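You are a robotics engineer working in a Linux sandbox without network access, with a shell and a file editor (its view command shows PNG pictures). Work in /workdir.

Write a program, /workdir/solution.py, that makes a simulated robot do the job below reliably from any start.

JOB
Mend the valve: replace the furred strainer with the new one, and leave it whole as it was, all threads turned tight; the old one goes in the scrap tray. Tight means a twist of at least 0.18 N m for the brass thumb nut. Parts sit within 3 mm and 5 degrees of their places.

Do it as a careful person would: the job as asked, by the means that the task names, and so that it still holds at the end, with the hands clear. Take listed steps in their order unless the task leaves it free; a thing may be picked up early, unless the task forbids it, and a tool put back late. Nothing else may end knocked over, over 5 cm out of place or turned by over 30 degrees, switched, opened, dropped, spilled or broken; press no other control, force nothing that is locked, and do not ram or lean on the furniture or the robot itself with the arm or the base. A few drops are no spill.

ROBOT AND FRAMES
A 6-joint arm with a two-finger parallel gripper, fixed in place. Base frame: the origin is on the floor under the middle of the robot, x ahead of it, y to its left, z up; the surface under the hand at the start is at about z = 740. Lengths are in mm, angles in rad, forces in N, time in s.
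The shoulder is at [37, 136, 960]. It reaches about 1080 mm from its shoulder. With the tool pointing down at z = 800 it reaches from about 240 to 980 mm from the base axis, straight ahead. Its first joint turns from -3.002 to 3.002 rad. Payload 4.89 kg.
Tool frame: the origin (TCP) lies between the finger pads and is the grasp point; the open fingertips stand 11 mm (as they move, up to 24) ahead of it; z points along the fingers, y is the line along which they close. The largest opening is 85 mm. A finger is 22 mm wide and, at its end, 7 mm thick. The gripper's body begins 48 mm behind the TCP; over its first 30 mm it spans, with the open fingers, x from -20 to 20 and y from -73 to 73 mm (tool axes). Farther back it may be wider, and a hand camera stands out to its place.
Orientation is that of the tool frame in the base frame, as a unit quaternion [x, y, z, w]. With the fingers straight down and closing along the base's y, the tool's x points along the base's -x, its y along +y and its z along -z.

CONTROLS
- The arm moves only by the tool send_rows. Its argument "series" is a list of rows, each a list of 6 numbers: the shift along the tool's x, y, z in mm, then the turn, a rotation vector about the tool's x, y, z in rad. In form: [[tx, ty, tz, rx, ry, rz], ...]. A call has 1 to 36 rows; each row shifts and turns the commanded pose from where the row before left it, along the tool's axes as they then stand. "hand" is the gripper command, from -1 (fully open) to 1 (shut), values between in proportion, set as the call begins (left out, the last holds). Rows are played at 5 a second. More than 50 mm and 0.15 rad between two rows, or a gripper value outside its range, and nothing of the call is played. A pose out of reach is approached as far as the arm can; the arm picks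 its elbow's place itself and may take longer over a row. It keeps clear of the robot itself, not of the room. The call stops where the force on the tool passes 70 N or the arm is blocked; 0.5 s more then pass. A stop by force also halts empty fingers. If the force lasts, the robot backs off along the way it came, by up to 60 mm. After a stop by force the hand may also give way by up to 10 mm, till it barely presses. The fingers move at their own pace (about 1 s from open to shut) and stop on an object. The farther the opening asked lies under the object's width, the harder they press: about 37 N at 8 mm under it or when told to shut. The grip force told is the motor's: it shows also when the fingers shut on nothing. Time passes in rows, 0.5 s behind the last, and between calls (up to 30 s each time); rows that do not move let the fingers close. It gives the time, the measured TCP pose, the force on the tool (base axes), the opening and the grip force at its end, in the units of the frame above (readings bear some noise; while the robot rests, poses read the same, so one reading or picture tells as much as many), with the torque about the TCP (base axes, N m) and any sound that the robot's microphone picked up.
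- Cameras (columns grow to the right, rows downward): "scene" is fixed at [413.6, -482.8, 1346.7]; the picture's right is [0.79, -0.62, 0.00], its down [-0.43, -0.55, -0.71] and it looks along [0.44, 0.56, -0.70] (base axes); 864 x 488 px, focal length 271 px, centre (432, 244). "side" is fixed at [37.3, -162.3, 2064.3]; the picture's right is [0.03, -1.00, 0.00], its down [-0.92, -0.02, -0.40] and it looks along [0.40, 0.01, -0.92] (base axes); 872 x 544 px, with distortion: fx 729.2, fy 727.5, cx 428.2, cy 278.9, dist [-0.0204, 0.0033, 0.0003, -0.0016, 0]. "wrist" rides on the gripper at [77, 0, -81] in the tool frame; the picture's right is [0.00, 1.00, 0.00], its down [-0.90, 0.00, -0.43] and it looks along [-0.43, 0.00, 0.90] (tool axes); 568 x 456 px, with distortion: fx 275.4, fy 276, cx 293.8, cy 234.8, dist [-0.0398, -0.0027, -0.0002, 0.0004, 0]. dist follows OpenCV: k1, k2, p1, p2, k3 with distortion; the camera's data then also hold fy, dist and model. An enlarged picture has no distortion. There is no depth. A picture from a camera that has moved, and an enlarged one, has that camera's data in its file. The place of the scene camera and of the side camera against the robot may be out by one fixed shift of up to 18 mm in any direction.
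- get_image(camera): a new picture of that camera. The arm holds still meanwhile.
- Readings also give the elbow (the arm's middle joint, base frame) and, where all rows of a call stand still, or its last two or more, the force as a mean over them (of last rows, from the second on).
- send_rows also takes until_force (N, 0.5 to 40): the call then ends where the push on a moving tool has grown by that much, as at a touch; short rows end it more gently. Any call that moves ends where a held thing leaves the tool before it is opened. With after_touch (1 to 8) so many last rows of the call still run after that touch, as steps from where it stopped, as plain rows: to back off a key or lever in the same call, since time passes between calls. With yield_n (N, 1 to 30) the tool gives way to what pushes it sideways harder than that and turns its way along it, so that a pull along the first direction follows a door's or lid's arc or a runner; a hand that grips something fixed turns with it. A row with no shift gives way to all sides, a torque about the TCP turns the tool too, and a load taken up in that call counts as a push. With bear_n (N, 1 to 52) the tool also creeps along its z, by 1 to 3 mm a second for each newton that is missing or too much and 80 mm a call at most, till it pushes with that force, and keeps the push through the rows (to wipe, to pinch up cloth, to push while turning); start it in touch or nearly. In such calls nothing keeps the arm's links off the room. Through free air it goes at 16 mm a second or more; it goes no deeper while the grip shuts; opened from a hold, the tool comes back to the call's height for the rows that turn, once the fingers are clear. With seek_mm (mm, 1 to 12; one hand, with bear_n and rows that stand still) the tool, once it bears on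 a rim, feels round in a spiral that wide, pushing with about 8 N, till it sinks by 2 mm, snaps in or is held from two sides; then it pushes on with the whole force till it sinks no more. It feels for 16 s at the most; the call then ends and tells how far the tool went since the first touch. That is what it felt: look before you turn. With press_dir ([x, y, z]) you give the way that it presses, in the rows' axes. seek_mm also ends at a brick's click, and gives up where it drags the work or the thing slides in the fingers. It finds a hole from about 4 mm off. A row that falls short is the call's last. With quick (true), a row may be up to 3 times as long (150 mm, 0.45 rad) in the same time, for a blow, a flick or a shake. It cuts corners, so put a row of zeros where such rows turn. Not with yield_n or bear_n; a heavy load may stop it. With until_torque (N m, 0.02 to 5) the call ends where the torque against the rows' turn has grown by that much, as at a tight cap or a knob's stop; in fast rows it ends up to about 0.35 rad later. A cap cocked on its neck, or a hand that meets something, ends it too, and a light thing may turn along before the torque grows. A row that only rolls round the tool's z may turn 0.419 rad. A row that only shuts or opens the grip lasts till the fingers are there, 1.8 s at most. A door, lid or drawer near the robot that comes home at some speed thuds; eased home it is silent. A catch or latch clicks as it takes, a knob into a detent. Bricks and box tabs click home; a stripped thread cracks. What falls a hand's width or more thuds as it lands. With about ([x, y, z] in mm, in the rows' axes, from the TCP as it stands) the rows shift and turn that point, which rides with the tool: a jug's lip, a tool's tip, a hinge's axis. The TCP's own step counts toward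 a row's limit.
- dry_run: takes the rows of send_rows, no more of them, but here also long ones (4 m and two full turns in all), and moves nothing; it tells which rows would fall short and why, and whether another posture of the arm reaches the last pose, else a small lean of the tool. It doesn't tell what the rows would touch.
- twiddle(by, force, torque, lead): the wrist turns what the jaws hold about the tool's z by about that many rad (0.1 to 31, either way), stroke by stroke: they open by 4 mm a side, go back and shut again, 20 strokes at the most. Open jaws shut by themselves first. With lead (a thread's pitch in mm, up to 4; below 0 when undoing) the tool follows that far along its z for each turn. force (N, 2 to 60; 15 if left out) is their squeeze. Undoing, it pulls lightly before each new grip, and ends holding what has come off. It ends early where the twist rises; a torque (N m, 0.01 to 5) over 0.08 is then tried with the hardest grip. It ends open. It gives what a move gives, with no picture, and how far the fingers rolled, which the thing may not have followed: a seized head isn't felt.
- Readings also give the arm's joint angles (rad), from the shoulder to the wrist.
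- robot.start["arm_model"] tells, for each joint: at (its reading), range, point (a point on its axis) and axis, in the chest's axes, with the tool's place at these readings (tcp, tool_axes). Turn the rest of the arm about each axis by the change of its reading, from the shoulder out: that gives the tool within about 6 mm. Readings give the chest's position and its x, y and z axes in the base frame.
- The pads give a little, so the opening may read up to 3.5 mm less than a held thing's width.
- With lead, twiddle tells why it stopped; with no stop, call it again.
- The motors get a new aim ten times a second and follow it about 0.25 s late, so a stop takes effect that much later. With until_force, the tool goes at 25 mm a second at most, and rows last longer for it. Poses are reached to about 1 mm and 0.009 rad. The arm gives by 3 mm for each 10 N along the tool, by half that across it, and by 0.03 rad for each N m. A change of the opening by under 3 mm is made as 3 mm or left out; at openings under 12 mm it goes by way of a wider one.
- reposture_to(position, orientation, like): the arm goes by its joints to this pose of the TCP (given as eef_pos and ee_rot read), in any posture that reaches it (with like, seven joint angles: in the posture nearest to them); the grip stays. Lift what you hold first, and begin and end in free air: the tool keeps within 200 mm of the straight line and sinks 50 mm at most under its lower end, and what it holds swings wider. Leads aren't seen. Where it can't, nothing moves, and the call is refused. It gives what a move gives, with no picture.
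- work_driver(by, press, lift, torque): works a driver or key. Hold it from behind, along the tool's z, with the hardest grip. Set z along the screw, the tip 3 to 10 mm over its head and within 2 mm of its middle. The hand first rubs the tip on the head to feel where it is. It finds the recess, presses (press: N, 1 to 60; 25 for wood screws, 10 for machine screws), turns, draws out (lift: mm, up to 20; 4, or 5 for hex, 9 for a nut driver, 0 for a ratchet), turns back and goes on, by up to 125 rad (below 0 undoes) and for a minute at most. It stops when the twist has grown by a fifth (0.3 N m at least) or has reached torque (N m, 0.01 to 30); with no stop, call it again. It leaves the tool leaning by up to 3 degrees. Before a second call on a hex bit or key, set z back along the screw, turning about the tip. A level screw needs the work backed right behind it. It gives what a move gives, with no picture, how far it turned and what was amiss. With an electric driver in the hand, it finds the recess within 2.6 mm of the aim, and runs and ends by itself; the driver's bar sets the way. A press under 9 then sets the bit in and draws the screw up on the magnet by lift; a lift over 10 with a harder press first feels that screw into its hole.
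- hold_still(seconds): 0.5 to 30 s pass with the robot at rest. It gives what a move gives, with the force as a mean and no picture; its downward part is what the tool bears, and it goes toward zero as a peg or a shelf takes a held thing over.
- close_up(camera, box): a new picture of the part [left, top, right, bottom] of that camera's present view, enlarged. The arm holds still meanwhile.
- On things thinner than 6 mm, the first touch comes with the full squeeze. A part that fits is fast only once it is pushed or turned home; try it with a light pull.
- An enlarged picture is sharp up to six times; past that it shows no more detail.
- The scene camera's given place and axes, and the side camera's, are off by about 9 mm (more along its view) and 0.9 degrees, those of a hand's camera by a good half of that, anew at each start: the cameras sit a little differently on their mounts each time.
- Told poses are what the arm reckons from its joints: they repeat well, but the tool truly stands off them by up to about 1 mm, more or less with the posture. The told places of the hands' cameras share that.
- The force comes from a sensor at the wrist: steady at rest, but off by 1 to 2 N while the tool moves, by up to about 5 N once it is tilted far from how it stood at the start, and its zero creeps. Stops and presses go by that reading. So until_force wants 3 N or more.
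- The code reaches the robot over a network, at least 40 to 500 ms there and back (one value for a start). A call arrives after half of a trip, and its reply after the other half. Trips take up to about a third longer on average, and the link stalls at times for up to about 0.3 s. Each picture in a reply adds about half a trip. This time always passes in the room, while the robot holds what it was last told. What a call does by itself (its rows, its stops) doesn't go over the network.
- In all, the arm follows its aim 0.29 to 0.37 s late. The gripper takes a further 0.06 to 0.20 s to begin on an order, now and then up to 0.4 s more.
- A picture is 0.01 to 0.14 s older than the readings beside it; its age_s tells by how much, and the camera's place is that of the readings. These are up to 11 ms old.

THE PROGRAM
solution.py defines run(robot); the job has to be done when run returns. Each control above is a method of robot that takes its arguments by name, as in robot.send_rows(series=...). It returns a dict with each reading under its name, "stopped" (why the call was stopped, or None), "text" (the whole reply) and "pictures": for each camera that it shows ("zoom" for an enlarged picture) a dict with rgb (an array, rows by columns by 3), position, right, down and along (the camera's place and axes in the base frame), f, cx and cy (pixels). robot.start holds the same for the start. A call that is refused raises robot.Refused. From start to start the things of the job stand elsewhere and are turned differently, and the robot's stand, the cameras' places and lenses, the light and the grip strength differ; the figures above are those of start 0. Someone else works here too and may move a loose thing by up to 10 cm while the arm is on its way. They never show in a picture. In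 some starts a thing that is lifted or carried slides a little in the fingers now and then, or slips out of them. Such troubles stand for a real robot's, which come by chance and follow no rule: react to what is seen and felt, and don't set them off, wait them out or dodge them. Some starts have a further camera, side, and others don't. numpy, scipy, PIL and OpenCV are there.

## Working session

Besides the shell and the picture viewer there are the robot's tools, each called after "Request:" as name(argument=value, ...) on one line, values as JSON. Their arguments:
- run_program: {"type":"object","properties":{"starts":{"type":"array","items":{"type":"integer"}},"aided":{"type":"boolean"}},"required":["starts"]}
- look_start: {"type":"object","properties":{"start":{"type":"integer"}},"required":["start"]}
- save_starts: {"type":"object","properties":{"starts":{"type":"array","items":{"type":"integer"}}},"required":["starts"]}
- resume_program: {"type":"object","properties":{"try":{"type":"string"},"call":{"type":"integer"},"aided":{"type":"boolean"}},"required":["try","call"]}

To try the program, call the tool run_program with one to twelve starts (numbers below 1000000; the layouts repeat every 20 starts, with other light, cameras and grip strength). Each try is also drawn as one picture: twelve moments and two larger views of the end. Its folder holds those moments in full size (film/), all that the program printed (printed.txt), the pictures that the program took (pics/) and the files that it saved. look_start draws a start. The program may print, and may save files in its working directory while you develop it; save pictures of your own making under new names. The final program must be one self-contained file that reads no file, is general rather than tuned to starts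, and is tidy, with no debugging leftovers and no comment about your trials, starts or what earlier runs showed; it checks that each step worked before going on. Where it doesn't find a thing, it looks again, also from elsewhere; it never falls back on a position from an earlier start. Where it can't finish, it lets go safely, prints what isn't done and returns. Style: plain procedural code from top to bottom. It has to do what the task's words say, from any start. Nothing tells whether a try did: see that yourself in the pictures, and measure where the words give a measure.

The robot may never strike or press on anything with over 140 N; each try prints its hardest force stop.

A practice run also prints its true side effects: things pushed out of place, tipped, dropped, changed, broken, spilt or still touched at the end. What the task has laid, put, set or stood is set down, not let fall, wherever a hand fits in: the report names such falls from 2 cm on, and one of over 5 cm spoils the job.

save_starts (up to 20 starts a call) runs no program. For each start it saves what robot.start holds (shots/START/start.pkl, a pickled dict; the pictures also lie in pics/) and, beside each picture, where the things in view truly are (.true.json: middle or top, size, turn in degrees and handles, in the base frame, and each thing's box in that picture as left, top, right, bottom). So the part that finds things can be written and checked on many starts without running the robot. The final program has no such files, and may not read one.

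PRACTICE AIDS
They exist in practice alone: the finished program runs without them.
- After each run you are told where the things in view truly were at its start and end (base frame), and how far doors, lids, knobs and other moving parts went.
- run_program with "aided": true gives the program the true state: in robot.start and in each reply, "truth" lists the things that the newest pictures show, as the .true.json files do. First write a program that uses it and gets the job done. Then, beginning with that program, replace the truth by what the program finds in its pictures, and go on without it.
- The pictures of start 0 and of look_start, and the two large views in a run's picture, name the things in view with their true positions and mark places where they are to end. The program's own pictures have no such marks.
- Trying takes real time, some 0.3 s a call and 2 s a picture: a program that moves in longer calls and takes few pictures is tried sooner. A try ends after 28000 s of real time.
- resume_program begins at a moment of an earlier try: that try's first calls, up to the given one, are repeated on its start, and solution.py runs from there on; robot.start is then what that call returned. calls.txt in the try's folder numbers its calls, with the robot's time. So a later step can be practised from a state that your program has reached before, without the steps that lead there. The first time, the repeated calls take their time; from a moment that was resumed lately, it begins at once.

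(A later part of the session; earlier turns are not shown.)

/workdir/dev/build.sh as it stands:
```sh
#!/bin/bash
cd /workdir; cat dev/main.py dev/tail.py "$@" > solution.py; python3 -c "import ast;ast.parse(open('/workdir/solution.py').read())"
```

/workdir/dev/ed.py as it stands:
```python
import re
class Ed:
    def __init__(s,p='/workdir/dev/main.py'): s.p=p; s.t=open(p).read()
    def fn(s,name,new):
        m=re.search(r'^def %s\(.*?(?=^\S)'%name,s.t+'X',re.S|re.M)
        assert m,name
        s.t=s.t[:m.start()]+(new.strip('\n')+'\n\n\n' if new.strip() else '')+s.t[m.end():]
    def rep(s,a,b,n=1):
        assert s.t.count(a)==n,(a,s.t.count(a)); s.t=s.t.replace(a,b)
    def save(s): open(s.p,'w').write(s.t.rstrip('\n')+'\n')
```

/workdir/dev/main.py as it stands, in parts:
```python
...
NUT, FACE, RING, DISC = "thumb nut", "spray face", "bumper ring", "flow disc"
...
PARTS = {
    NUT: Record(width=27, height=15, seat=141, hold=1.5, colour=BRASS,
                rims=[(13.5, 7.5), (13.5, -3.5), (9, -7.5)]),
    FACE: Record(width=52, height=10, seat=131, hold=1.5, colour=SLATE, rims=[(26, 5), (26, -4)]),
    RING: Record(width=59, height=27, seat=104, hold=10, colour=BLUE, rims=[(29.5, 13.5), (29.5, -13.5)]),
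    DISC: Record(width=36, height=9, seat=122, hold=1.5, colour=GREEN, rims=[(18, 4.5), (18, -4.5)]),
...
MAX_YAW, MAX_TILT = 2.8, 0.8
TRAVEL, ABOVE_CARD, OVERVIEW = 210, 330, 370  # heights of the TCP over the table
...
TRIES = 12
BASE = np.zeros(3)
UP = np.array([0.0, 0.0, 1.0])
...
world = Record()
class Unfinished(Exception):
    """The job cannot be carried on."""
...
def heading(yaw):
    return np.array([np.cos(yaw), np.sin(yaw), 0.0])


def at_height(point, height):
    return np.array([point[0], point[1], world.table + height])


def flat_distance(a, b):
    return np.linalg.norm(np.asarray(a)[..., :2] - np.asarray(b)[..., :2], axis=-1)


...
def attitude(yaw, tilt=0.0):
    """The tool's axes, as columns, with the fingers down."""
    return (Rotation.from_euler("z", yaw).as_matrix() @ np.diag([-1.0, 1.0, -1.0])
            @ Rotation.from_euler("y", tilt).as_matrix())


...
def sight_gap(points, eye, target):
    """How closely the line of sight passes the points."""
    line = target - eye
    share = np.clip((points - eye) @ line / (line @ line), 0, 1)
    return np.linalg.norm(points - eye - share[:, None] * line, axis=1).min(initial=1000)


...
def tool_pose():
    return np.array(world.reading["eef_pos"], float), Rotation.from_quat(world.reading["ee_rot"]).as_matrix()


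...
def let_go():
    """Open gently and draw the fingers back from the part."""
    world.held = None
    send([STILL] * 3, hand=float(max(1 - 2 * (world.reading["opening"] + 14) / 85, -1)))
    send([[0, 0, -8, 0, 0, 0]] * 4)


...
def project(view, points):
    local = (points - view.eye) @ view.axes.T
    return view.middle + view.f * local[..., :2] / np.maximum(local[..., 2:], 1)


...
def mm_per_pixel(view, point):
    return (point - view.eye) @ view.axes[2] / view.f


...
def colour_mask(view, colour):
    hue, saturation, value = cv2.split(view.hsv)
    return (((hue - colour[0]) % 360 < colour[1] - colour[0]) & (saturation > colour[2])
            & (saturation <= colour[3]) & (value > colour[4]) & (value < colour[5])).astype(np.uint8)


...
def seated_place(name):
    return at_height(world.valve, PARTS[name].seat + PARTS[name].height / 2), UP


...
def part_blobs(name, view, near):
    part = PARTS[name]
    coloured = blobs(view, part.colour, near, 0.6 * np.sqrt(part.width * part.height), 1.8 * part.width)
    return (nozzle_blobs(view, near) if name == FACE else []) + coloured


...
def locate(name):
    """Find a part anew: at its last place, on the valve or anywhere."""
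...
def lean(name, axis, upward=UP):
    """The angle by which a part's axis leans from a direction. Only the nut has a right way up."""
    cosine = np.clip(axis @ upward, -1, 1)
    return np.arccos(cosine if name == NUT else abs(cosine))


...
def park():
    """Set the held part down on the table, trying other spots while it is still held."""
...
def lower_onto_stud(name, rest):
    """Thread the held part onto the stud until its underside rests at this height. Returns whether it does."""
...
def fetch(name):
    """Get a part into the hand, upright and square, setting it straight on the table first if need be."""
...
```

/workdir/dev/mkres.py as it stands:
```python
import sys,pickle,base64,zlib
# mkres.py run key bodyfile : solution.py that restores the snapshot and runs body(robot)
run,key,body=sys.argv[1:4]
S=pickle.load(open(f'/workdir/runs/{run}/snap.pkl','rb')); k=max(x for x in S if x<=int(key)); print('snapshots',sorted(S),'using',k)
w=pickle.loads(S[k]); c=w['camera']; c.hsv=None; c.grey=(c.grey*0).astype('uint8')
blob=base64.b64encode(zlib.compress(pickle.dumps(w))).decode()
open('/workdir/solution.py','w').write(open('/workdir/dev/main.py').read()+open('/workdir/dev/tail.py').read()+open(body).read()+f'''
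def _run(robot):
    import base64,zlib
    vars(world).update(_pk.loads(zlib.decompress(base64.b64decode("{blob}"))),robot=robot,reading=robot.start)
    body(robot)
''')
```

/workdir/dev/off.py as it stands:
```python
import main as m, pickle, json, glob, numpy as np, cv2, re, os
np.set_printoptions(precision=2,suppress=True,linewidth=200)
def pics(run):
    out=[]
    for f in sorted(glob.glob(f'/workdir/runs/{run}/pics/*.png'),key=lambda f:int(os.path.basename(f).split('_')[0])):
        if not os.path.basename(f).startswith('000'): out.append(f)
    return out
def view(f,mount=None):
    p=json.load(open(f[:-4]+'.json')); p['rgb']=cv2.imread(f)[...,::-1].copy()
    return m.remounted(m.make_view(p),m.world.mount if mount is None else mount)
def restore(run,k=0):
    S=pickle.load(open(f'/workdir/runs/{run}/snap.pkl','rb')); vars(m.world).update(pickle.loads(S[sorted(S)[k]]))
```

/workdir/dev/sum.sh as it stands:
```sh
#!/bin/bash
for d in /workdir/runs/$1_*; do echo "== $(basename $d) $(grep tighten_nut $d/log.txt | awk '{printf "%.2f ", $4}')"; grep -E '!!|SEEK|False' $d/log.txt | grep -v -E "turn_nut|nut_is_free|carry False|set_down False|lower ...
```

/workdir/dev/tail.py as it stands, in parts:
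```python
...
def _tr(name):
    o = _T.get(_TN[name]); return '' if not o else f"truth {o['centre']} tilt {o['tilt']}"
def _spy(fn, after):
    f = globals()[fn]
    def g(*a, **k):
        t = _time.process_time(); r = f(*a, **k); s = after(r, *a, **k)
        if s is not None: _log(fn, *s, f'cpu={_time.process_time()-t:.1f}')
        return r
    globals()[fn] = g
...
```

```bash
cd /workdir && tail -32 runs/036_start263/log.txt | cut -c1-220; ls runs/036_start263/pics | tail -50 | grep png | tr '\n' ' '
```

```text
[158 t=257] fit_part    spray face [ 511.45 -541.35  747.03] [0.06 0.13 0.99] 0.32 cpu=0.5
[158 t=257] fit_part    spray face [ 532.27 -626.3   774.07] [0. 0. 1.] 17.48 cpu=1.4
[158 t=257] fit_part    spray face [ 511.52 -541.66  744.29] [0. 0. 1.] 0.18 cpu=0.0
[158 t=257] fit_part    spray face [ 511.67 -541.36  745.48] [0. 0. 1.] 0.55 cpu=1.0
[162 t=267] fit_part    spray face [ 511.04 -541.19  744.42] [0. 0. 1.] 0.12 cpu=0.0
[162 t=267] fit_part    spray face [ 511.04 -541.22  744.34] [0. 0. 1.] 0.2 cpu=0.0
[162 t=267] fit_part    spray face [ 511.22 -541.12  744.73] [0. 0. 1.] 0.33 cpu=0.0
[162 t=267] fit_part    spray face [ 511.29 -541.06  744.95] [0. 0. 1.] 0.32 cpu=0.0
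[162 t=267] measure spray face True [ 511.47 -541.59  744.24] truth [512.0, -541.0, 745.0] tilt 0 cpu=0.1
[162 t=267] measure spray face True [ 513.3  -603.9   749.74] truth [512.0, -541.0, 745.0] tilt 0 cpu=3.2
[162 t=267] take_off spray face cpu=3.2
[162 t=267] plan_grip bumper ring 0.0 0.0 cpu=0.0
[169 t=279] pick bumper ring True [ 0.14 -0.   16.46] 58.7 34.1 truth [559.0, -659.0, 858.0] tilt 0 cpu=0.0
[173 t=284] carry True [571.7, -712.6, 920.4] -0.0 cpu=0.0
[174 t=284]    !! send_rows {'hand': -0.8588235294117648} None thud [571.6, -712.6, 920.4] [-0.4, 0.4, 0.3] 78.9
[174 t=286]    !! STRESS part bumper ring [ 574. -717.] 181 -0.33
[174 t=286] carry False [571.6, -712.6, 920.4] -0.0 cpu=0.0
[174 t=286] set_down False [ 571.6 -712.6  920.4] cpu=0.1
[180 t=296] measure bumper ring False [ 571.7  -712.6   749.74] truth [752.0, -698.0, 754.0] tilt 0 cpu=0.1
[184 t=302] measure bumper ring False [ 559.51 -659.23  857.24] truth [752.0, -698.0, 754.0] tilt 0 cpu=0.1
[187 t=306] part_candidates bumper ring [[750.0, -697.0, 753.0]] cpu=0.0
[191 t=310] measure bumper ring False [ 750.22 -697.27  753.24] truth [752.0, -698.0, 754.0] tilt 0 cpu=0.1
[194 t=312] part_candidates bumper ring [[750.0, -699.0, 753.0]] cpu=0.0
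[198 t=314] measure bumper ring False [ 750.46 -698.52  753.24] truth [752.0, -698.0, 754.0] tilt 0 cpu=0.1
[201 t=316] part_candidates bumper ring [[750.0, -699.0, 753.0]] cpu=0.0
[205 t=318] measure bumper ring False [ 750.49 -698.61  753.24] truth [752.0, -698.0, 754.0] tilt 0 cpu=0.1
[208 t=320] part_candidates bumper ring [[750.0, -698.0, 753.0]] cpu=0.0
[212 t=322] measure bumper ring False [ 750.36 -698.49  753.24] truth [752.0, -698.0, 754.0] tilt 0 cpu=0.1
[215 t=324] part_candidates bumper ring [[750.0, -698.0, 753.0]] cpu=0.0
[219 t=326] measure bumper ring False [ 750.41 -698.37  753.24] truth [752.0, -698.0, 754.0] tilt 0 cpu=0.1
[222 t=328] part_candidates bumper ring [[750.0, -698.0, 753.0]] cpu=0.0
[226 t=330] measure bumper ring False [ 750.21 -698.31  753.24] truth [752.0, -698.0, 754.0] tilt 0 cpu=0.1
189_zoom.png 192_zoom.png 194_zoom.png 211_zoom.png 214_zoom.png 216_zoom.png 218_zoom.png 221_wrist.png 223_zoom.png 225_zoom.png 229_wrist.png 231_zoom.png 233_zoom.png 236_wrist.png 238_zoom.png 240_zoom.png 243_wrist.png 245_zoom.png 247_zoom.png 250_wrist.png 252_zoom.png 254_zoom.png 257_wrist.png 260_zoom.png 262_zoom.png 
```

```bash
cd /workdir/dev && python3 - <<'EOF'
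from ed import Ed
e=Ed()
e.fn('viewpoint','''
def viewpoint(point, yaw, height=TRAVEL):
    """Where the TCP has to be for the hand camera to look straight at a point; farther back if that is too far."""
    camera = world.camera
    depth = world.table + height - camera.eye[2] - point[2]
    back = max(-depth * camera.axes[2, 0] / camera.axes[2, 2] - camera.eye[0], 0)
    while flat_distance(point - back * heading(yaw), BASE) > REACH and back < 250:
        back += 10
    return at_height(point - back * heading(yaw), height)
''')
e.rep('''MAX_YAW, MAX_TILT = 2.8, 0.8
''','''MAX_YAW, MAX_TILT = 2.8, 0.8
REACH = 920                     # how far from the base the upright hand gets at the height of travel
''')
e.rep('''        eye = viewpoint(point, middle + turn) + attitude(middle + turn) @ world.camera.eye
        merit[turn] = min(sight_gap(points, eye, point), PARTS[name].width / 2 + 20) - abs(turn)
''','''        position = viewpoint(point, middle + turn)
        gap = sight_gap(points, position + attitude(middle + turn) @ world.camera.eye, point)
        too_far = max(flat_distance(position, BASE) - REACH, 0) + max(flat_distance(position, point) - 100, 0) / 10
        merit[turn] = min(gap, PARTS[name].width / 2 + 20) - abs(turn) - too_far
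''')
e.fn('is_seated','''
def is_seated(name):
    centre, axis = world.places[name]
    offset = centre - seated_place(name)[0]
    return lean(name, axis) < 0.08 and np.hypot(offset[0], offset[1]) < 2.2 and abs(offset[2]) < 3.2
''')
e.fn('put_on','''
def put_on(name):
    """Bring a part onto its seat on the valve."""
    for _ in range(TRIES):
        fetch(name)
        if lower_onto_stud(name, PARTS[name].seat):
            world.places[name] = seated_place(name)
            let_go()
            locate(name)
            if is_seated(name):
                return
        park()
    raise Unfinished(f"the {name} could not be seated")
''')
e.save()
EOF
cat >> tail.py <<'EOF'
_spy('is_seated', lambda r, n: [n, r, world.places[n][0] - seated_place(n)[0], round(lean(n, world.places[n][1]), 2), _tr(n), world.valve[:2]])
EOF
cat > b4.py <<'EOF'
def body(robot):
    world.held=None; world.places[RING]=(at_height([572,-712],10),UP)
    locate(RING); fetch(RING); park(); locate(RING)
EOF
cd ..; python3 dev/mkres.py 036_start263 176 dev/b4.py
```

```text
snapshots [38, 139, 162] using 162
```

Request:
resume_program(try="036_start263", call=176, aided=true)

```text
start 263: the program ran to its end; ended at 392 s after 68 calls; force stops 0; side effects: none; picture: runs/037_start263/film.png
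truly, at the start (base frame, mm): new strainer middle [537.0, -734.0, 749.0], turned 3.0 degrees; blue bumper ring middle [560.0, -659.0, 858.0], turned -180.0 degrees; spray face middle [560.0, -659.0, 876.0], turned -180.0 degrees; brass thumb nut middle [560.0, -659.0, 889.0], turned -180.0 degrees; scrap tray top [258.0, -696.0, 744.0], turned 162.0 degrees; scrap tray middle [258.0, -696.0, 752.0], turned 162.0 degrees; blue wash jet middle [-55.0, -654.0, 757.0], turned -180.0 degrees; blue wash jet middle [-55.0, -704.0, 757.0], turned -180.0 degrees; orange wash jet middle [-105.0, -654.0, 757.0], turned -180.0 degrees; orange wash jet middle [-55.0, -754.0, 757.0], turned -180.0 degrees; black end plug middle [-105.0, -704.0, 756.0], turned -180.0 degrees; jet board middle [-80.0, -729.0, 747.0], turned -180.0 degrees
truly, at the end (base frame, mm): new strainer middle [509.0, -727.0, 749.0], turned -6.0 degrees; flow disc middle [560.0, -659.0, 866.0], turned 180.0 degrees; blue bumper ring middle [420.0, -680.0, 754.0], turned -143.0 degrees; spray face middle [512.0, -541.0, 745.0], turned 163.0 degrees; brass thumb nut middle [611.0, -512.0, 747.0], turned 30.0 degrees; furred strainer middle [560.0, -659.0, 853.0], turned -180.0 degrees; scrap tray top [258.0, -696.0, 744.0], turned 162.0 degrees; leaflet middle [563.0, -875.0, 873.0], turned 180.0 degrees; scrap tray middle [258.0, -696.0, 752.0], turned 162.0 degrees
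```

```bash
cd /workdir && cut -c1-170 runs/037_start263/log.txt
```

```text
[5 t=298] measure bumper ring False [ 572.   -712.    749.74] truth [752.0, -698.0, 754.0] tilt 0 cpu=0.1
[9 t=306] measure bumper ring False [ 559.51 -659.23  857.24] truth [752.0, -698.0, 754.0] tilt 0 cpu=0.1
[12 t=311] part_candidates bumper ring [[752.0, -698.0, 753.0]] cpu=0.0
[16 t=318] fit_part    bumper ring [ 750.51 -698.69  752.99] [0. 0. 1.] 0.26 cpu=0.0
[16 t=318] measure bumper ring True [ 752.18 -697.98  753.24] truth [752.0, -698.0, 754.0] tilt 0 cpu=0.1
[21 t=324] fit_part    bumper ring [ 750.61 -698.45  753.19] [0. 0. 1.] 0.25 cpu=0.0
[21 t=324] measure bumper ring True [ 750.51 -698.69  752.99] truth [752.0, -698.0, 754.0] tilt 0 cpu=0.1
[27 t=324] plan_grip bumper ring -0.3 -0.4 cpu=0.5
[31 t=330] fit_pose    hover bumper ring [0.71 0.51 0.  ] 0.08 truth [752.0, -698.0, 754.0] tilt 0 cpu=0.0
[35 t=336] pick bumper ring True [ 6.15 -0.   15.98] 58.7 33.4 truth [752.0, -698.0, 754.0] tilt 0 cpu=0.6
[38 t=345] carry True [419.4, -677.5, 784.3] -0.0 cpu=0.0
[39 t=348] feel_down 770.4 [-0.1, -0.1, 0.7] cpu=0.0
[41 t=351] set_down True [ 415.8 -665.9  799.7] cpu=0.0
[47 t=360] fit_part    bumper ring [ 419.16 -678.4   752.98] [0. 0. 1.] 0.27 cpu=0.0
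[47 t=360] measure bumper ring True [ 419.51 -679.23  753.43] truth [420.0, -678.0, 754.0] tilt 0 cpu=0.1
[48 t=360] plan_grip bumper ring 0.3 0.0 cpu=0.6
[52 t=368] fit_pose    hover bumper ring [0.24 0.12 0.  ] 0.11 truth [420.0, -678.0, 754.0] tilt 0 cpu=0.0
[56 t=375] pick bumper ring True [-0.38  0.   16.12] 57.8 37.7 truth [419.0, -679.0, 754.0] tilt 0 cpu=0.7
[59 t=378] carry True [419.4, -679.0, 783.7] -0.0 cpu=0.0
[60 t=380] feel_down 768.9 [-0.2, -0.1, 0.6] cpu=0.0
[62 t=384] set_down True [ 419.2 -678.3  800.5] cpu=0.0
[68 t=392] fit_part    bumper ring [ 418.98 -680.18  753.2 ] [0. 0. 1.] 0.26 cpu=0.0
[68 t=392] measure bumper ring True [ 419.51 -679.23  753.32] truth [420.0, -680.0, 754.0] tilt 0 cpu=0.1
```

```bash
cd /workdir/dev && python3 - <<'EOF'
from ed import Ed
e=Ed()
e.rep('''    if np.linalg.norm(tool_pose()[0] - seated) < 2:
        return True
''','''    if name == NUT and np.linalg.norm(tool_pose()[0] - seated) < 2:
        return True  # not lifted, since the thread may hold it already
''')
e.save()
EOF
./build.sh
```

```text
(no output)
```

Request:
run_program(starts=[272,273,274,275,276,277,278,279,280,281,282,283], aided=true)

```text
start 272: the program ran to its end; ended at 544 s after 259 calls; force stops 0; side effects: none; picture: runs/038_start272/film.png
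truly, at the start (base frame, mm): new strainer middle [699.0, 250.0, 749.0], turned -18.0 degrees; blue bumper ring middle [609.0, 60.0, 858.0], turned -90.0 degrees; spray face middle [609.0, 60.0, 876.0], turned -90.0 degrees; brass thumb nut middle [609.0, 60.0, 889.0], turned -90.0 degrees; scrap tray top [499.0, -135.0, 744.0], turned -120.0 degrees
truly, at the end (base frame, mm): new strainer middle [609.0, 60.0, 853.0], turned -18.0 degrees; flow disc middle [721.0, 148.0, 744.0], turned -77.0 degrees; blue bumper ring middle [457.0, 111.0, 754.0], turned -86.0 degrees; spray face middle [661.0, -92.0, 745.0], turned -102.0 degrees; brass thumb nut middle [566.0, 232.0, 747.0], turned 33.0 degrees; furred strainer middle [501.0, -137.0, 753.0], turned -59.0 degrees; scrap tray top [499.0, -135.0, 744.0], turned -120.0 degrees; leaflet middle [885.0, 147.0, 873.0], turned -101.0 degrees
Stopped: the new strainer was not found. Not done: put on the new strainer, put on the flow disc, put on the bumper ring, put on the spray face, tighten the thumb nut.

start 273: the program ran to its end; ended at 1040 s after 472 calls; force stops 0; side effects: none; picture: runs/038_start273/film.png
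truly, at the start (base frame, mm): new strainer middle [510.0, -155.0, 749.0], turned -54.0 degrees; blue bumper ring middle [559.0, -40.0, 858.0], turned -90.0 degrees; spray face middle [559.0, -40.0, 876.0], turned -90.0 degrees; brass thumb nut middle [559.0, -40.0, 889.0], turned -90.0 degrees; scrap tray top [579.0, -269.0, 744.0], turned -95.0 degrees; blue wash jet middle [554.0, -655.0, 757.0], turned -90.0 degrees; blue wash jet middle [604.0, -655.0, 757.0], turned -90.0 degrees; orange wash jet middle [554.0, -705.0, 757.0], turned -90.0 degrees; scrap tray middle [579.0, -269.0, 752.0], turned -95.0 degrees
truly, at the end (base frame, mm): new strainer middle [560.0, -40.0, 853.0], turned -49.0 degrees; flow disc middle [421.0, -238.0, 744.0], turned -73.0 degrees; blue bumper ring middle [506.0, 240.0, 754.0], turned -107.0 degrees; spray face middle [456.0, 108.0, 745.0], turned -78.0 degrees; brass thumb nut middle [564.0, 134.0, 747.0], turned 34.0 degrees; furred strainer middle [582.0, -270.0, 753.0], turned -109.0 degrees; scrap tray top [579.0, -269.0, 744.0], turned -95.0 degrees; leaflet middle [793.0, -31.0, 873.0], turned -88.0 degrees; scrap tray middle [579.0, -269.0, 752.0], turned -95.0 degrees
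Stopped: the new strainer could not be seated. Not done: put on the new strainer, put on the flow disc, put on the bumper ring, put on the spray face, tighten the thumb nut.

start 274: the program ran to its end; ended at 883 s after 461 calls; force stops 0; side effects: none; picture: runs/038_start274/film.png
truly, at the start (base frame, mm): new strainer middle [697.0, 123.0, 749.0], turned -34.0 degrees; blue bumper ring middle [659.0, 10.0, 858.0], turned -90.0 degrees; spray face middle [659.0, 10.0, 876.0], turned -90.0 degrees; brass thumb nut middle [659.0, 10.0, 889.0], turned -90.0 degrees; scrap tray top [733.0, -158.0, 744.0], turned -68.0 degrees
truly, at the end (base frame, mm): new strainer middle [659.0, 10.0, 853.0], turned -28.0 degrees; flow disc middle [507.0, 13.0, 744.0], turned -93.0 degrees; blue bumper ring middle [806.0, 74.0, 754.0], turned -83.0 degrees; spray face middle [555.0, -143.0, 745.0], turned -107.0 degrees; brass thumb nut middle [578.0, 169.0, 747.0], turned 35.0 degrees; furred strainer middle [735.0, -160.0, 753.0], turned -101.0 degrees; scrap tray top [733.0, -158.0, 744.0], turned -68.0 degrees; scrap tray middle [733.0, -158.0, 752.0], turned -68.0 degrees; leaflet middle [992.0, 23.0, 873.0], turned -97.0 degrees
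Stopped: the new strainer could not be seated. Not done: put on the new strainer, put on the flow disc, put on the bumper ring, put on the spray face, tighten the thumb nut.

start 275: the program ran to its end; ended at 992 s after 466 calls; force stops 0; side effects: none; picture: runs/038_start275/film.png
truly, at the start (base frame, mm): new strainer middle [394.0, 36.0, 749.0], turned 45.0 degrees; blue bumper ring middle [509.0, 60.0, 858.0], turned -90.0 degrees; spray face middle [509.0, 60.0, 876.0], turned -90.0 degrees; brass thumb nut middle [509.0, 60.0, 889.0], turned -90.0 degrees; scrap tray top [522.0, -124.0, 744.0], turned -92.0 degrees; leaflet middle [764.0, 132.0, 873.0], turned -104.0 degrees
truly, at the end (base frame, mm): new strainer middle [509.0, 60.0, 853.0], turned 33.0 degrees; blue bumper ring middle [393.0, 267.0, 754.0], turned -109.0 degrees; spray face middle [610.0, 159.0, 745.0], turned -78.0 degrees; brass thumb nut middle [513.0, 231.0, 747.0], turned 42.0 degrees; furred strainer middle [522.0, -127.0, 753.0], turned -109.0 degrees; scrap tray top [522.0, -124.0, 744.0], turned -92.0 degrees; leaflet middle [764.0, 132.0, 873.0], turned -104.0 degrees; scrap tray middle [522.0, -124.0, 752.0], turned -92.0 degrees
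Stopped: the new strainer could not be seated. Not done: put on the new strainer, put on the flow disc, put on the bumper ring, put on the spray face, tighten the thumb nut.

start 276: the program ran to its end; ended at 526 s after 264 calls; force stops 0; side effects: none; picture: runs/038_start276/film.png
truly, at the start (base frame, mm): new strainer middle [559.0, 55.0, 749.0], turned -116.0 degrees; blue bumper ring middle [659.0, 10.0, 858.0], turned -90.0 degrees; spray face middle [659.0, 10.0, 876.0], turned -90.0 degrees; brass thumb nut middle [659.0, 10.0, 889.0], turned -90.0 degrees; scrap tray top [625.0, -224.0, 744.0], turned -92.0 degrees; blue wash jet middle [654.0, -605.0, 757.0], turned -90.0 degrees; scrap tray middle [625.0, -224.0, 752.0], turned -92.0 degrees; blue wash jet middle [704.0, -605.0, 757.0], turned -90.0 degrees; orange wash jet middle [654.0, -655.0, 757.0], turned -90.0 degrees
truly, at the end (base frame, mm): new strainer middle [659.0, 10.0, 853.0], turned -116.0 degrees; flow disc middle [507.0, -69.0, 744.0], turned -103.0 degrees; blue bumper ring middle [782.0, 86.0, 754.0], turned -81.0 degrees; spray face middle [796.0, -106.0, 745.0], turned -95.0 degrees; brass thumb nut middle [662.0, 181.0, 747.0], turned 30.0 degrees; furred strainer middle [626.0, -226.0, 753.0], turned -108.0 degrees; scrap tray top [625.0, -224.0, 744.0], turned -92.0 degrees; leaflet middle [964.0, 123.0, 873.0], turned -71.0 degrees
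Stopped: the new strainer was not found. Not done: put on the new strainer, put on the flow disc, put on the bumper ring, put on the spray face, tighten the thumb nut.

start 277: the program ran to its end; ended at 939 s after 466 calls; force stops 0; side effects: none; picture: runs/038_start277/film.png
truly, at the start (base frame, mm): new strainer middle [630.0, 137.0, 749.0], turned -46.0 degrees; blue bumper ring middle [659.0, 10.0, 858.0], turned -90.0 degrees; spray face middle [659.0, 10.0, 876.0], turned -90.0 degrees; brass thumb nut middle [659.0, 10.0, 889.0], turned -90.0 degrees; scrap tray top [542.0, -230.0, 744.0], turned -121.0 degrees
truly, at the end (base frame, mm): new strainer middle [659.0, 10.0, 853.0], turned -55.0 degrees; flow disc middle [580.0, -108.0, 744.0], turned -102.0 degrees; blue bumper ring middle [662.0, 266.0, 754.0], turned -67.0 degrees; spray face middle [508.0, 14.0, 745.0], turned -93.0 degrees; brass thumb nut middle [723.0, -156.0, 747.0], turned 9.0 degrees; furred strainer middle [543.0, -232.0, 753.0], turned -69.0 degrees; scrap tray top [542.0, -230.0, 744.0], turned -121.0 degrees; leaflet middle [905.0, 68.0, 873.0], turned -82.0 degrees; scrap tray middle [542.0, -230.0, 752.0], turned -121.0 degrees
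Stopped: the new strainer could not be seated. Not done: put on the new strainer, put on the flow disc, put on the bumper ring, put on the spray face, tighten the thumb nut.

start 278: the program ran to its end; ended at 650 s after 267 calls; force stops 0; side effects: none; picture: runs/038_start278/film.png
truly, at the start (base frame, mm): new strainer middle [507.0, 188.0, 749.0], turned 65.0 degrees; blue bumper ring middle [609.0, 60.0, 858.0], turned -90.0 degrees; spray face middle [609.0, 60.0, 876.0], turned -90.0 degrees; brass thumb nut middle [609.0, 60.0, 889.0], turned -90.0 degrees; scrap tray top [559.0, -128.0, 744.0], turned -80.0 degrees; blue wash jet middle [604.0, -555.0, 757.0], turned -90.0 degrees; scrap tray middle [559.0, -128.0, 752.0], turned -80.0 degrees; blue wash jet middle [654.0, -555.0, 757.0], turned -90.0 degrees; orange wash jet middle [604.0, -605.0, 757.0], turned -90.0 degrees
truly, at the end (base frame, mm): new strainer middle [608.0, 60.0, 853.0], turned 74.0 degrees; flow disc middle [733.0, -236.0, 744.0], turned -111.0 degrees; blue bumper ring middle [553.0, 317.0, 754.0], turned -111.0 degrees; spray face middle [470.0, 64.0, 745.0], turned -92.0 degrees; brass thumb nut middle [638.0, 220.0, 747.0], turned 35.0 degrees; furred strainer middle [562.0, -129.0, 753.0], turned -109.0 degrees; scrap tray top [559.0, -128.0, 744.0], turned -80.0 degrees; leaflet middle [828.0, 125.0, 873.0], turned -95.0 degrees; scrap tray middle [559.0, -128.0, 752.0], turned -80.0 degrees
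Stopped: the new strainer was not found. Not done: put on the new strainer, put on the flow disc, put on the bumper ring, put on the spray face, tighten the thumb nut.

start 279: the program ran to its end; ended at 517 s after 259 calls; force stops 0; side effects: none; picture: runs/038_start279/film.png
truly, at the start (base frame, mm): new strainer middle [585.0, 194.0, 749.0], turned -164.0 degrees; blue bumper ring middle [559.0, 60.0, 858.0], turned -90.0 degrees; spray face middle [559.0, 60.0, 876.0], turned -90.0 degrees; brass thumb nut middle [559.0, 60.0, 889.0], turned -90.0 degrees; scrap tray top [461.0, -188.0, 744.0], turned -64.0 degrees; leaflet middle [749.0, 34.0, 873.0], turned -90.0 degrees; scrap tray middle [461.0, -188.0, 752.0], turned -64.0 degrees
truly, at the end (base frame, mm): new strainer middle [559.0, 60.0, 853.0], turned -165.0 degrees; flow disc middle [456.0, -44.0, 744.0], turned -105.0 degrees; blue bumper ring middle [551.0, 316.0, 754.0], turned -105.0 degrees; spray face middle [456.0, 208.0, 745.0], turned -73.0 degrees; brass thumb nut middle [563.0, -81.0, 747.0], turned 5.0 degrees; furred strainer middle [462.0, -191.0, 753.0], turned -74.0 degrees; scrap tray top [461.0, -188.0, 744.0], turned -64.0 degrees; leaflet middle [749.0, 34.0, 873.0], turned -90.0 degrees
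Stopped: the new strainer was not found. Not done: put on the new strainer, put on the flow disc, put on the bumper ring, put on the spray face, tighten the thumb nut.

start 280: the program ran to its end; ended at 1006 s after 456 calls; force stops 0; side effects: none; picture: runs/038_start280/film.png
truly, at the start (base frame, mm): new strainer middle [416.0, 70.0, 749.0], turned 71.0 degrees; blue bumper ring middle [509.0, -90.0, 858.0], turned -90.0 degrees; spray face middle [509.0, -90.0, 876.0], turned -90.0 degrees; brass thumb nut middle [509.0, -90.0, 889.0], turned -90.0 degrees; scrap tray top [488.0, -362.0, 744.0], turned -65.0 degrees
truly, at the end (base frame, mm): new strainer middle [509.0, -90.0, 853.0], turned 68.0 degrees; flow disc middle [441.0, -231.0, 744.0], turned -122.0 degrees; blue bumper ring middle [608.0, -243.0, 754.0], turned -97.0 degrees; spray face middle [549.0, 82.0, 745.0], turned -70.0 degrees; brass thumb nut middle [669.0, -29.0, 747.0], turned 29.0 degrees; furred strainer middle [489.0, -364.0, 753.0], turned -68.0 degrees; scrap tray top [488.0, -362.0, 744.0], turned -65.0 degrees; scrap tray middle [488.0, -362.0, 752.0], turned -65.0 degrees; leaflet middle [864.0, -134.0, 873.0], turned -110.0 degrees
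Stopped: the new strainer could not be seated. Not done: put on the new strainer, put on the flow disc, put on the bumper ring, put on the spray face, tighten the thumb nut.

start 281: the program ran to its end; ended at 521 s after 262 calls; force stops 0; side effects: none; picture: runs/038_start281/film.png
truly, at the start (base frame, mm): new strainer middle [456.0, 163.0, 749.0], turned -52.0 degrees; blue bumper ring middle [559.0, 110.0, 858.0], turned -90.0 degrees; spray face middle [559.0, 110.0, 876.0], turned -90.0 degrees; brass thumb nut middle [559.0, 110.0, 889.0], turned -90.0 degrees; scrap tray top [694.0, -103.0, 744.0], turned -125.0 degrees; scrap tray middle [694.0, -103.0, 752.0], turned -125.0 degrees
truly, at the end (base frame, mm): new strainer middle [560.0, 110.0, 853.0], turned -52.0 degrees; flow disc middle [669.0, 52.0, 744.0], turned -38.0 degrees; blue bumper ring middle [575.0, -31.0, 754.0], turned -104.0 degrees; spray face middle [684.0, 246.0, 745.0], turned -78.0 degrees; brass thumb nut middle [562.0, 280.0, 747.0], turned 36.0 degrees; furred strainer middle [695.0, -104.0, 753.0], turned -106.0 degrees; scrap tray top [694.0, -103.0, 744.0], turned -125.0 degrees; leaflet middle [931.0, -1.0, 873.0], turned -81.0 degrees
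Stopped: the new strainer was not found. Not done: put on the new strainer, put on the flow disc, put on the bumper ring, put on the spray face, tighten the thumb nut.

start 282: the program ran to its end; ended at 499 s after 259 calls; force stops 0; side effects: none; picture: runs/038_start282/film.png
truly, at the start (base frame, mm): new strainer middle [854.0, 79.0, 749.0], turned -37.0 degrees; blue bumper ring middle [709.0, 60.0, 858.0], turned -90.0 degrees; spray face middle [709.0, 60.0, 876.0], turned -90.0 degrees; brass thumb nut middle [709.0, 60.0, 889.0], turned -90.0 degrees; scrap tray top [617.0, -202.0, 744.0], turned -74.0 degrees
truly, at the end (base frame, mm): new strainer middle [709.0, 60.0, 853.0], turned -37.0 degrees; flow disc middle [558.0, 63.0, 744.0], turned -92.0 degrees; blue bumper ring middle [594.0, 194.0, 754.0], turned -78.0 degrees; spray face middle [784.0, -105.0, 745.0], turned -101.0 degrees; brass thumb nut middle [713.0, 230.0, 747.0], turned 30.0 degrees; furred strainer middle [618.0, -204.0, 753.0], turned -69.0 degrees; scrap tray top [617.0, -202.0, 744.0], turned -74.0 degrees; leaflet middle [1024.0, 150.0, 873.0], turned -89.0 degrees
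Stopped: the new strainer was not found. Not done: put on the new strainer, put on the flow disc, put on the bumper ring, put on the spray face, tighten the thumb nut.

start 283: the program ran to its end; ended at 532 s after 258 calls; force stops 0; side effects: none; picture: runs/038_start283/film.png
truly, at the start (base frame, mm): new strainer middle [537.0, -734.0, 749.0], turned 3.0 degrees; blue bumper ring middle [560.0, -659.0, 858.0], turned -180.0 degrees; spray face middle [560.0, -659.0, 876.0], turned -180.0 degrees; brass thumb nut middle [560.0, -659.0, 889.0], turned -180.0 degrees; scrap tray top [258.0, -696.0, 744.0], turned 162.0 degrees
truly, at the end (base frame, mm): new strainer middle [560.0, -660.0, 853.0], turned 2.0 degrees; flow disc middle [383.0, -572.0, 744.0], turned 170.0 degrees; blue bumper ring middle [480.0, -512.0, 754.0], turned -180.0 degrees; spray face middle [420.0, -681.0, 745.0], turned 171.0 degrees; brass thumb nut middle [612.0, -512.0, 747.0], turned -65.0 degrees; furred strainer middle [257.0, -699.0, 753.0], turned 158.0 degrees; scrap tray top [258.0, -696.0, 744.0], turned 162.0 degrees; leaflet middle [563.0, -875.0, 873.0], turned 180.0 degrees
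Stopped: the new strainer was not found. Not done: put on the new strainer, put on the flow disc, put on the bumper ring, put on the spray face, tighten the thumb nut.
```

```bash
cd /workdir && dev/sum.sh 038; grep -h is_seated runs/038_*/log.txt | sed 's/.*is_seated//; s/cpu.*//; s/\.0\([],]\)/\1/g' | sort | cut -c1-110
```

```text
== 038_start272 
[211 t=405] measure new strainer False [609.45  60.07 852.84] truth [609, 60, 853] tilt 0 
      +7 more
== 038_start273 
[213 t=430] is_seated new strainer False [ 0.31  0.04 -4.32] 0.0 truth [560, -40, 853] tilt 0 [559.66 -39.37] 
[236 t=486] is_seated new strainer False [ 0.26  0.14 -4.22] 0.0 truth [559, -40, 853] tilt 0 [559.66 -39.37] 
[259 t=543] measure new strainer False [559.66 -39.37 853.04] truth [559, -39, 853] tilt 0 
[263 t=556] is_seated new strainer False [ 0.28  0.5  -3.96] 0.0 truth [559, -39, 853] tilt 0 [559.66 -39.37] 
[286 t=614] is_seated new strainer False [ 0.45 -0.19 -4.03] 0.0 truth [560, -40, 853] tilt 0 [559.66 -39.37] 
[309 t=671] is_seated new strainer False [ 0.12  0.25 -4.76] 0.0 truth [559, -39, 853] tilt 0 [559.66 -39.37] 
[332 t=723] is_seated new strainer False [-0.39 -0.25 -3.76] 0.0 truth [559, -40, 853] tilt 0 [559.66 -39.37] 
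[355 t=773] is_seated new strainer False [ 0.3   0.26 -4.24] 0.0 truth [559, -40, 853] tilt 0 [559.66 -39.37] 
[378 t=823] is_seated new strainer False [-0.03  0.34 -4.43] 0.0 truth [559, -39, 853] tilt 0 [559.66 -39.37] 
[401 t=875] is_seated new strainer False [ 0.34  0.1  -4.42] 0.0 truth [560, -40, 853] tilt 0 [559.66 -39.37] 
[424 t=928] is_seated new strainer False [-0.21 -0.27 -3.89] 0.0 truth [559, -40, 853] tilt 0 [559.66 -39.37] 
[447 t=979] is_seated new strainer False [ 0.03 -0.02 -3.9 ] 0.0 truth [559, -40, 853] tilt 0 [559.66 -39.37] 
[470 t=1032] is_seated new strainer False [ 0.17 -0.22 -4.21] 0.0 truth [560, -40, 853] tilt 0 [559.66 -39.37] 
== 038_start274 
[211 t=368] is_seated new strainer False [ 0.11  0.42 -3.95] 0.0 truth [659, 11, 853] tilt 0 [658.29  10.58] 
[234 t=418] is_seated new strainer False [-0.3  -0.26 -3.59] 0.0 truth [659, 10, 853] tilt 0 [658.29  10.58] 
[257 t=468] is_seated new strainer False [ 0.11  0.19 -4.4 ] 0.0 truth [659, 10, 853] tilt 0 [658.29  10.58] 
[280 t=517] is_seated new strainer False [-0.68 -0.37 -3.63] 0.0 truth [659, 10, 853] tilt 0 [658.29  10.58] 
[293 t=546]    !!  row 5: DROP None [658.1, 9.8, 932.3] [0, -0.3, -0.4] 30.0
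[299 t=556] measure new strainer False [658.1    9.8  749.64] truth [659, 10, 853] tilt 0 
[321 t=604] is_seated new strainer False [ 0.3  -0.5  -4.41] 0.0 truth [659, 10, 853] tilt 0 [658.29  10.58] 
[344 t=649] is_seated new strainer False [-0.19 -0.01 -3.98] 0.0 truth [659, 10, 853] tilt 0 [658.29  10.58] 
[367 t=694] is_seated new strainer False [-0.18 -0.57 -4.33] 0.0 truth [659, 10, 853] tilt 0 [658.29  10.58] 
[390 t=740] is_seated new strainer False [ 0.13  0.17 -4.17] 0.0 truth [659, 10, 853] tilt 0 [658.29  10.58] 
[413 t=786] is_seated new strainer False [-0.73 -0.55 -4.16] 0.0 truth [659, 10, 853] tilt 0 [658.29  10.58] 
[436 t=830] is_seated new strainer False [-0.27 -0.11 -4.13] 0.0 truth [659, 10, 853] tilt 0 [658.29  10.58] 
[459 t=876] is_seated new strainer False [-0.46 -0.35 -4.19] 0.0 truth [659, 10, 853] tilt 0 [658.29  10.58] 
== 038_start275 
[211 t=412] is_seated new strainer False [-0.19 -0.2  -4.3 ] 0.0 truth [509, 60, 853] tilt 0 [509.14  59.21] 
[234 t=465] is_seated new strainer False [-0.45 -0.61 -4.55] 0.0 truth [509, 60, 853] tilt 0 [509.14  59.21] 
[257 t=519] is_seated new strainer False [-0.45 -0.29 -5.21] 0.0 truth [509, 60, 853] tilt 0 [509.14  59.21] 
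[280 t=573] is_seated new strainer False [-0.69  0.1  -4.65] 0.0 truth [509, 60, 853] tilt 0 [509.14  59.21] 
[303 t=628] is_seated new strainer False [ 0.31 -0.4  -4.84] 0.0 truth [510, 60, 853] tilt 0 [509.14  59.21] 
[326 t=684] is_seated new strainer False [-0.16 -0.07 -4.83] 0.0 truth [509, 60, 853] tilt 0 [509.14  59.21] 
[349 t=734] is_seated new strainer False [ 0.04  0.17 -4.34] 0.0 truth [509, 60, 853] tilt 0 [509.14  59.21] 
[372 t=784] is_seated new strainer False [-1.19 -0.11 -3.95] 0.0 truth [508, 60, 853] tilt 0 [509.14  59.21] 
[395 t=833] is_seated new strainer False [-0.4  -0.2  -4.31] 0.0 truth [509, 60, 853] tilt 0 [509.14  59.21] 
[418 t=882] is_seated new strainer False [-0.48 -0.35 -4.2 ] 0.0 truth [509, 60, 853] tilt 0 [509.14  59.21] 
[441 t=933] is_seated new strainer False [-0.26 -0.44 -4.62] 0.0 truth [509, 60, 853] tilt 0 [509.14  59.21] 
[464 t=986] is_seated new strainer False [-0.48 -0.17 -4.47] 0.0 truth [509, 60, 853] tilt 0 [509.14  59.21] 
== 038_start276 
[211 t=374] is_seated new strainer False [-0.25 -0.19 -4.43] 0.0 truth [659, 10, 853] tilt 0 [658.6   10.03] 
[216 t=387] measure new strainer False [658.35   9.83 847.9 ] truth [659, 10, 853] tilt 0 
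      +7 more
== 038_start277 
[211 t=392] is_seated new strainer False [-0.02 -0.64 -3.83] 0.0 truth [659, 9, 853] tilt 0 [657.98   9.67] 
[234 t=442] is_seated new strainer False [-0.65 -0.37 -4.25] 0.0 truth [659, 10, 853] tilt 0 [657.98   9.67] 
[257 t=493] is_seated new strainer False [ 0.24 -0.42 -3.94] 0.0 truth [659, 10, 853] tilt 0 [657.98   9.67] 
[280 t=544] is_seated new strainer False [-0.94 -0.23 -4.3 ] 0.0 truth [658, 10, 853] tilt 0 [657.98   9.67] 
[303 t=596] is_seated new strainer False [-0.37 -0.49 -3.95] 0.0 truth [659, 9, 853] tilt 0 [657.98   9.67] 
[326 t=647] is_seated new strainer False [-0.12  0.48 -3.44] 0.0 truth [659, 10, 853] tilt 0 [657.98   9.67] 
[349 t=693] is_seated new strainer False [ 0.16 -0.53 -3.82] 0.0 truth [659, 9, 853] tilt 0 [657.98   9.67] 
[372 t=740] is_seated new strainer False [-0.63  0.19 -4.18] 0.0 truth [659, 10, 853] tilt 0 [657.98   9.67] 
[395 t=788] is_seated new strainer False [-0.23 -0.67 -3.81] 0.0 truth [659, 9, 853] tilt 0 [657.98   9.67] 
[418 t=836] is_seated new strainer False [-0.37 -0.3  -3.74] 0.0 truth [659, 10, 853] tilt 0 [657.98   9.67] 
[441 t=884] is_seated new strainer False [-0.21 -0.46 -4.07] 0.0 truth [659, 10, 853] tilt 0 [657.98   9.67] 
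[464 t=931] is_seated new strainer False [ 0.14 -0.34 -3.74] 0.0 truth [659, 10, 853] tilt 0 [657.98   9.67] 
== 038_start278 
[211 t=458] measure new strainer False [608.96  60.65 852.34] truth [608, 60, 853] tilt 0 
      +9 more
== 038_start279 
[211 t=382] measure new strainer False [558.9   59.62 852.84] truth [559, 60, 853] tilt 0 
      +7 more
== 038_start280 
[211 t=411] is_seated new strainer False [ 0.47 -0.48 -3.93] 0.0 truth [510, -90, 853] tilt 0 [508.32 -89.84] 
[234 t=473] is_seated new strainer False [-0.07 -0.21 -4.36] 0.0 truth [509, -90, 853] tilt 0 [508.32 -89.84] 
[257 t=533] is_seated new strainer False [-0.07 -0.34 -4.01] 0.0 truth [509, -90, 853] tilt 0 [508.32 -89.84] 
[280 t=592] is_seated new strainer False [ 0.46 -0.23 -3.64] 0.0 truth [510, -90, 853] tilt 0 [508.32 -89.84] 
[303 t=648] is_seated new strainer False [-0.24 -0.11 -3.77] 0.0 truth [509, -90, 853] tilt 0 [508.32 -89.84] 
[326 t=699] is_seated new strainer False [ 0.47 -0.34 -3.82] 0.0 truth [510, -90, 853] tilt 0 [508.32 -89.84] 
[349 t=753] is_seated new strainer False [-0.63  0.54 -3.69] 0.0 truth [509, -89, 853] tilt 0 [508.32 -89.84] 
[372 t=807] is_seated new strainer False [ 0.1  -0.08 -3.94] 0.0 truth [509, -90, 853] tilt 0 [508.32 -89.84] 
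[395 t=862] is_seated new strainer False [ 0.39 -0.25 -3.91] 0.0 truth [510, -90, 853] tilt 0 [508.32 -89.84] 
[418 t=915] is_seated new strainer False [-0.35 -0.63 -4.07] 0.0 truth [509, -90, 853] tilt 0 [508.32 -89.84] 
[441 t=969] is_seated new strainer False [ 0.26 -0.54 -3.66] 0.0 truth [509, -90, 853] tilt 0 [508.32 -89.84] 
[454 t=1000]    !!  row 5: DROP None [508.5, -91.1, 931.7] [0.6, 0.3, -0.4] 30.3
== 038_start281 
[158 t=274]    !!  row 16: DROP None [682.9, 43.2, 796.7] [0.5, 0.6, -0.3] 25.5
[214 t=380] measure new strainer False [558.34 109.88 852.84] truth [560, 110, 853] tilt 0 
      +7 more
== 038_start282 
[211 t=361] measure new strainer False [709.17  58.74 852.74] truth [709, 60, 853] tilt 0 
      +7 more
== 038_start283 
[210 t=396] measure new strainer False [ 558.44 -661.05  852.84] truth [560, -660, 853] tilt 0 
      +7 more
 new strainer False [ 0.03 -0.02 -3.9 ] 0.0 truth [559, -40, 853] tilt 0 [559.66 -39.37] 
 new strainer False [ 0.04  0.17 -4.34] 0.0 truth [509, 60, 853] tilt 0 [509.14  59.21] 
 new strainer False [ 0.1  -0.08 -3.94] 0.0 truth [509, -90, 853] tilt 0 [508.32 -89.84] 
 new strainer False [ 0.11  0.19 -4.4 ] 0.0 truth [659, 10, 853] tilt 0 [658.29  10.58] 
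 new strainer False [ 0.11  0.42 -3.95] 0.0 truth [659, 11, 853] tilt 0 [658.29  10.58] 
 new strainer False [ 0.12  0.25 -4.76] 0.0 truth [559, -39, 853] tilt 0 [559.66 -39.37] 
 new strainer False [ 0.13  0.17 -4.17] 0.0 truth [659, 10, 853] tilt 0 [658.29  10.58] 
 new strainer False [ 0.14 -0.34 -3.74] 0.0 truth [659, 10, 853] tilt 0 [657.98   9.67] 
 new strainer False [ 0.16 -0.53 -3.82] 0.0 truth [659, 9, 853] tilt 0 [657.98   9.67] 
 new strainer False [ 0.17 -0.22 -4.21] 0.0 truth [560, -40, 853] tilt 0 [559.66 -39.37] 
 new strainer False [ 0.24 -0.42 -3.94] 0.0 truth [659, 10, 853] tilt 0 [657.98   9.67] 
 new strainer False [ 0.26  0.14 -4.22] 0.0 truth [559, -40, 853] tilt 0 [559.66 -39.37] 
 new strainer False [ 0.26 -0.54 -3.66] 0.0 truth [509, -90, 853] tilt 0 [508.32 -89.84] 
 new strainer False [ 0.28  0.5  -3.96] 0.0 truth [559, -39, 853] tilt 0 [559.66 -39.37] 
 new strainer False [ 0.3   0.26 -4.24] 0.0 truth [559, -40, 853] tilt 0 [559.66 -39.37] 
 new strainer False [ 0.3  -0.5  -4.41] 0.0 truth [659, 10, 853] tilt 0 [658.29  10.58] 
 new strainer False [ 0.31  0.04 -4.32] 0.0 truth [560, -40, 853] tilt 0 [559.66 -39.37] 
 new strainer False [ 0.31 -0.4  -4.84] 0.0 truth [510, 60, 853] tilt 0 [509.14  59.21] 
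 new strainer False [ 0.34  0.1  -4.42] 0.0 truth [560, -40, 853] tilt 0 [559.66 -39.37] 
 new strainer False [ 0.39 -0.25 -3.91] 0.0 truth [510, -90, 853] tilt 0 [508.32 -89.84] 
 new strainer False [ 0.45 -0.19 -4.03] 0.0 truth [560, -40, 853] tilt 0 [559.66 -39.37] 
 new strainer False [ 0.46 -0.23 -3.64] 0.0 truth [510, -90, 853] tilt 0 [508.32 -89.84] 
 new strainer False [ 0.47 -0.34 -3.82] 0.0 truth [510, -90, 853] tilt 0 [508.32 -89.84] 
 new strainer False [ 0.47 -0.48 -3.93] 0.0 truth [510, -90, 853] tilt 0 [508.32 -89.84] 
 new strainer False [-0.02 -0.64 -3.83] 0.0 truth [659, 9, 853] tilt 0 [657.98   9.67] 
 new strainer False [-0.03  0.34 -4.43] 0.0 truth [559, -39, 853] tilt 0 [559.66 -39.37] 
 new strainer False [-0.07 -0.21 -4.36] 0.0 truth [509, -90, 853] tilt 0 [508.32 -89.84] 
 new strainer False [-0.07 -0.34 -4.01] 0.0 truth [509, -90, 853] tilt 0 [508.32 -89.84] 
 new strainer False [-0.12  0.48 -3.44] 0.0 truth [659, 10, 853] tilt 0 [657.98   9.67] 
 new strainer False [-0.16 -0.07 -4.83] 0.0 truth [509, 60, 853] tilt 0 [509.14  59.21] 
 new strainer False [-0.18 -0.57 -4.33] 0.0 truth [659, 10, 853] tilt 0 [658.29  10.58] 
 new strainer False [-0.19 -0.01 -3.98] 0.0 truth [659, 10, 853] tilt 0 [658.29  10.58] 
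 new strainer False [-0.19 -0.2  -4.3 ] 0.0 truth [509, 60, 853] tilt 0 [509.14  59.21] 
 new strainer False [-0.21 -0.27 -3.89] 0.0 truth [559, -40, 853] tilt 0 [559.66 -39.37] 
 new strainer False [-0.21 -0.46 -4.07] 0.0 truth [659, 10, 853] tilt 0 [657.98   9.67] 
 new strainer False [-0.23 -0.67 -3.81] 0.0 truth [659, 9, 853] tilt 0 [657.98   9.67] 
 new strainer False [-0.24 -0.11 -3.77] 0.0 truth [509, -90, 853] tilt 0 [508.32 -89.84] 
 new strainer False [-0.25 -0.19 -4.43] 0.0 truth [659, 10, 853] tilt 0 [658.6   10.03] 
 new strainer False [-0.26 -0.44 -4.62] 0.0 truth [509, 60, 853] tilt 0 [509.14  59.21] 
 new strainer False [-0.27 -0.11 -4.13] 0.0 truth [659, 10, 853] tilt 0 [658.29  10.58] 
 new strainer False [-0.3  -0.26 -3.59] 0.0 truth [659, 10, 853] tilt 0 [658.29  10.58] 
 new strainer False [-0.35 -0.63 -4.07] 0.0 truth [509, -90, 853] tilt 0 [508.32 -89.84] 
 new strainer False [-0.37 -0.3  -3.74] 0.0 truth [659, 10, 853] tilt 0 [657.98   9.67] 
 new strainer False [-0.37 -0.49 -3.95] 0.0 truth [659, 9, 853] tilt 0 [657.98   9.67] 
 new strainer False [-0.39 -0.25 -3.76] 0.0 truth [559, -40, 853] tilt 0 [559.66 -39.37] 
 new strainer False [-0.4  -0.2  -4.31] 0.0 truth [509, 60, 853] tilt 0 [509.14  59.21] 
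 new strainer False [-0.45 -0.29 -5.21] 0.0 truth [509, 60, 853] tilt 0 [509.14  59.21] 
 new strainer False [-0.45 -0.61 -4.55] 0.0 truth [509, 60, 853] tilt 0 [509.14  59.21] 
 new strainer False [-0.46 -0.35 -4.19] 0.0 truth [659, 10, 853] tilt 0 [658.29  10.58] 
 new strainer False [-0.48 -0.17 -4.47] 0.0 truth [509, 60, 853] tilt 0 [509.14  59.21] 
 new strainer False [-0.48 -0.35 -4.2 ] 0.0 truth [509, 60, 853] tilt 0 [509.14  59.21] 
 new strainer False [-0.63  0.19 -4.18] 0.0 truth [659, 10, 853] tilt 0 [657.98   9.67] 
 new strainer False [-0.63  0.54 -3.69] 0.0 truth [509, -89, 853] tilt 0 [508.32 -89.84] 
 new strainer False [-0.65 -0.37 -4.25] 0.0 truth [659, 10, 853] tilt 0 [657.98   9.67] 
 new strainer False [-0.68 -0.37 -3.63] 0.0 truth [659, 10, 853] tilt 0 [658.29  10.58] 
 new strainer False [-0.69  0.1  -4.65] 0.0 truth [509, 60, 853] tilt 0 [509.14  59.21] 
 new strainer False [-0.73 -0.55 -4.16] 0.0 truth [659, 10, 853] tilt 0 [658.29  10.58] 
 new strainer False [-0.94 -0.23 -4.3 ] 0.0 truth [658, 10, 853] tilt 0 [657.98   9.67] 
 new strainer False [-1.19 -0.11 -3.95] 0.0 truth [508, 60, 853] tilt 0 [509.14  59.21] 
```

```bash
cd /workdir/dev && cat > t13.py <<'EOF'
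from off import *
import sys
S=[]
for run,call in (('038_start272',211),('038_start273',213),('038_start283',210)):
    restore(run,-1); name=m.NEW
    P=[f for f in pics(run) if 'zoom' in f]
    L=[l.split() for l in open(f'../runs/{run}/calls.txt')]
    k=sum(1 for x in L[:call] if x[3]=='close_up')
    for f in P[k-2:k]:
        v=view(f); near=m.seated_place(name)[0]
        b=m.part_blobs(name,v,near)
        im=cv2.imread(f); mask=m.colour_mask(v,m.PARTS[name].colour)
        c=m.project(v,near).astype(int); r=int(42/m.mm_per_pixel(v,near))
        im=cv2.copyMakeBorder(im,r,r,r,r,cv2.BORDER_CONSTANT)
        crop=cv2.resize(im[c[1]:c[1]+2*r,c[0]:c[0]+2*r],(400,400),interpolation=cv2.INTER_CUBIC)
        for bb in b: cv2.polylines(crop,[((bb.hull-c+r+.5)*200/r).astype(np.int32)],True,(255,0,0),1)
        S.append(crop)
cv2.imwrite('../v/a.jpg',np.vstack([np.hstack(S[i:i+3]) for i in (0,3)]))
EOF
python3 t13.py
```

```text
(no output)
```

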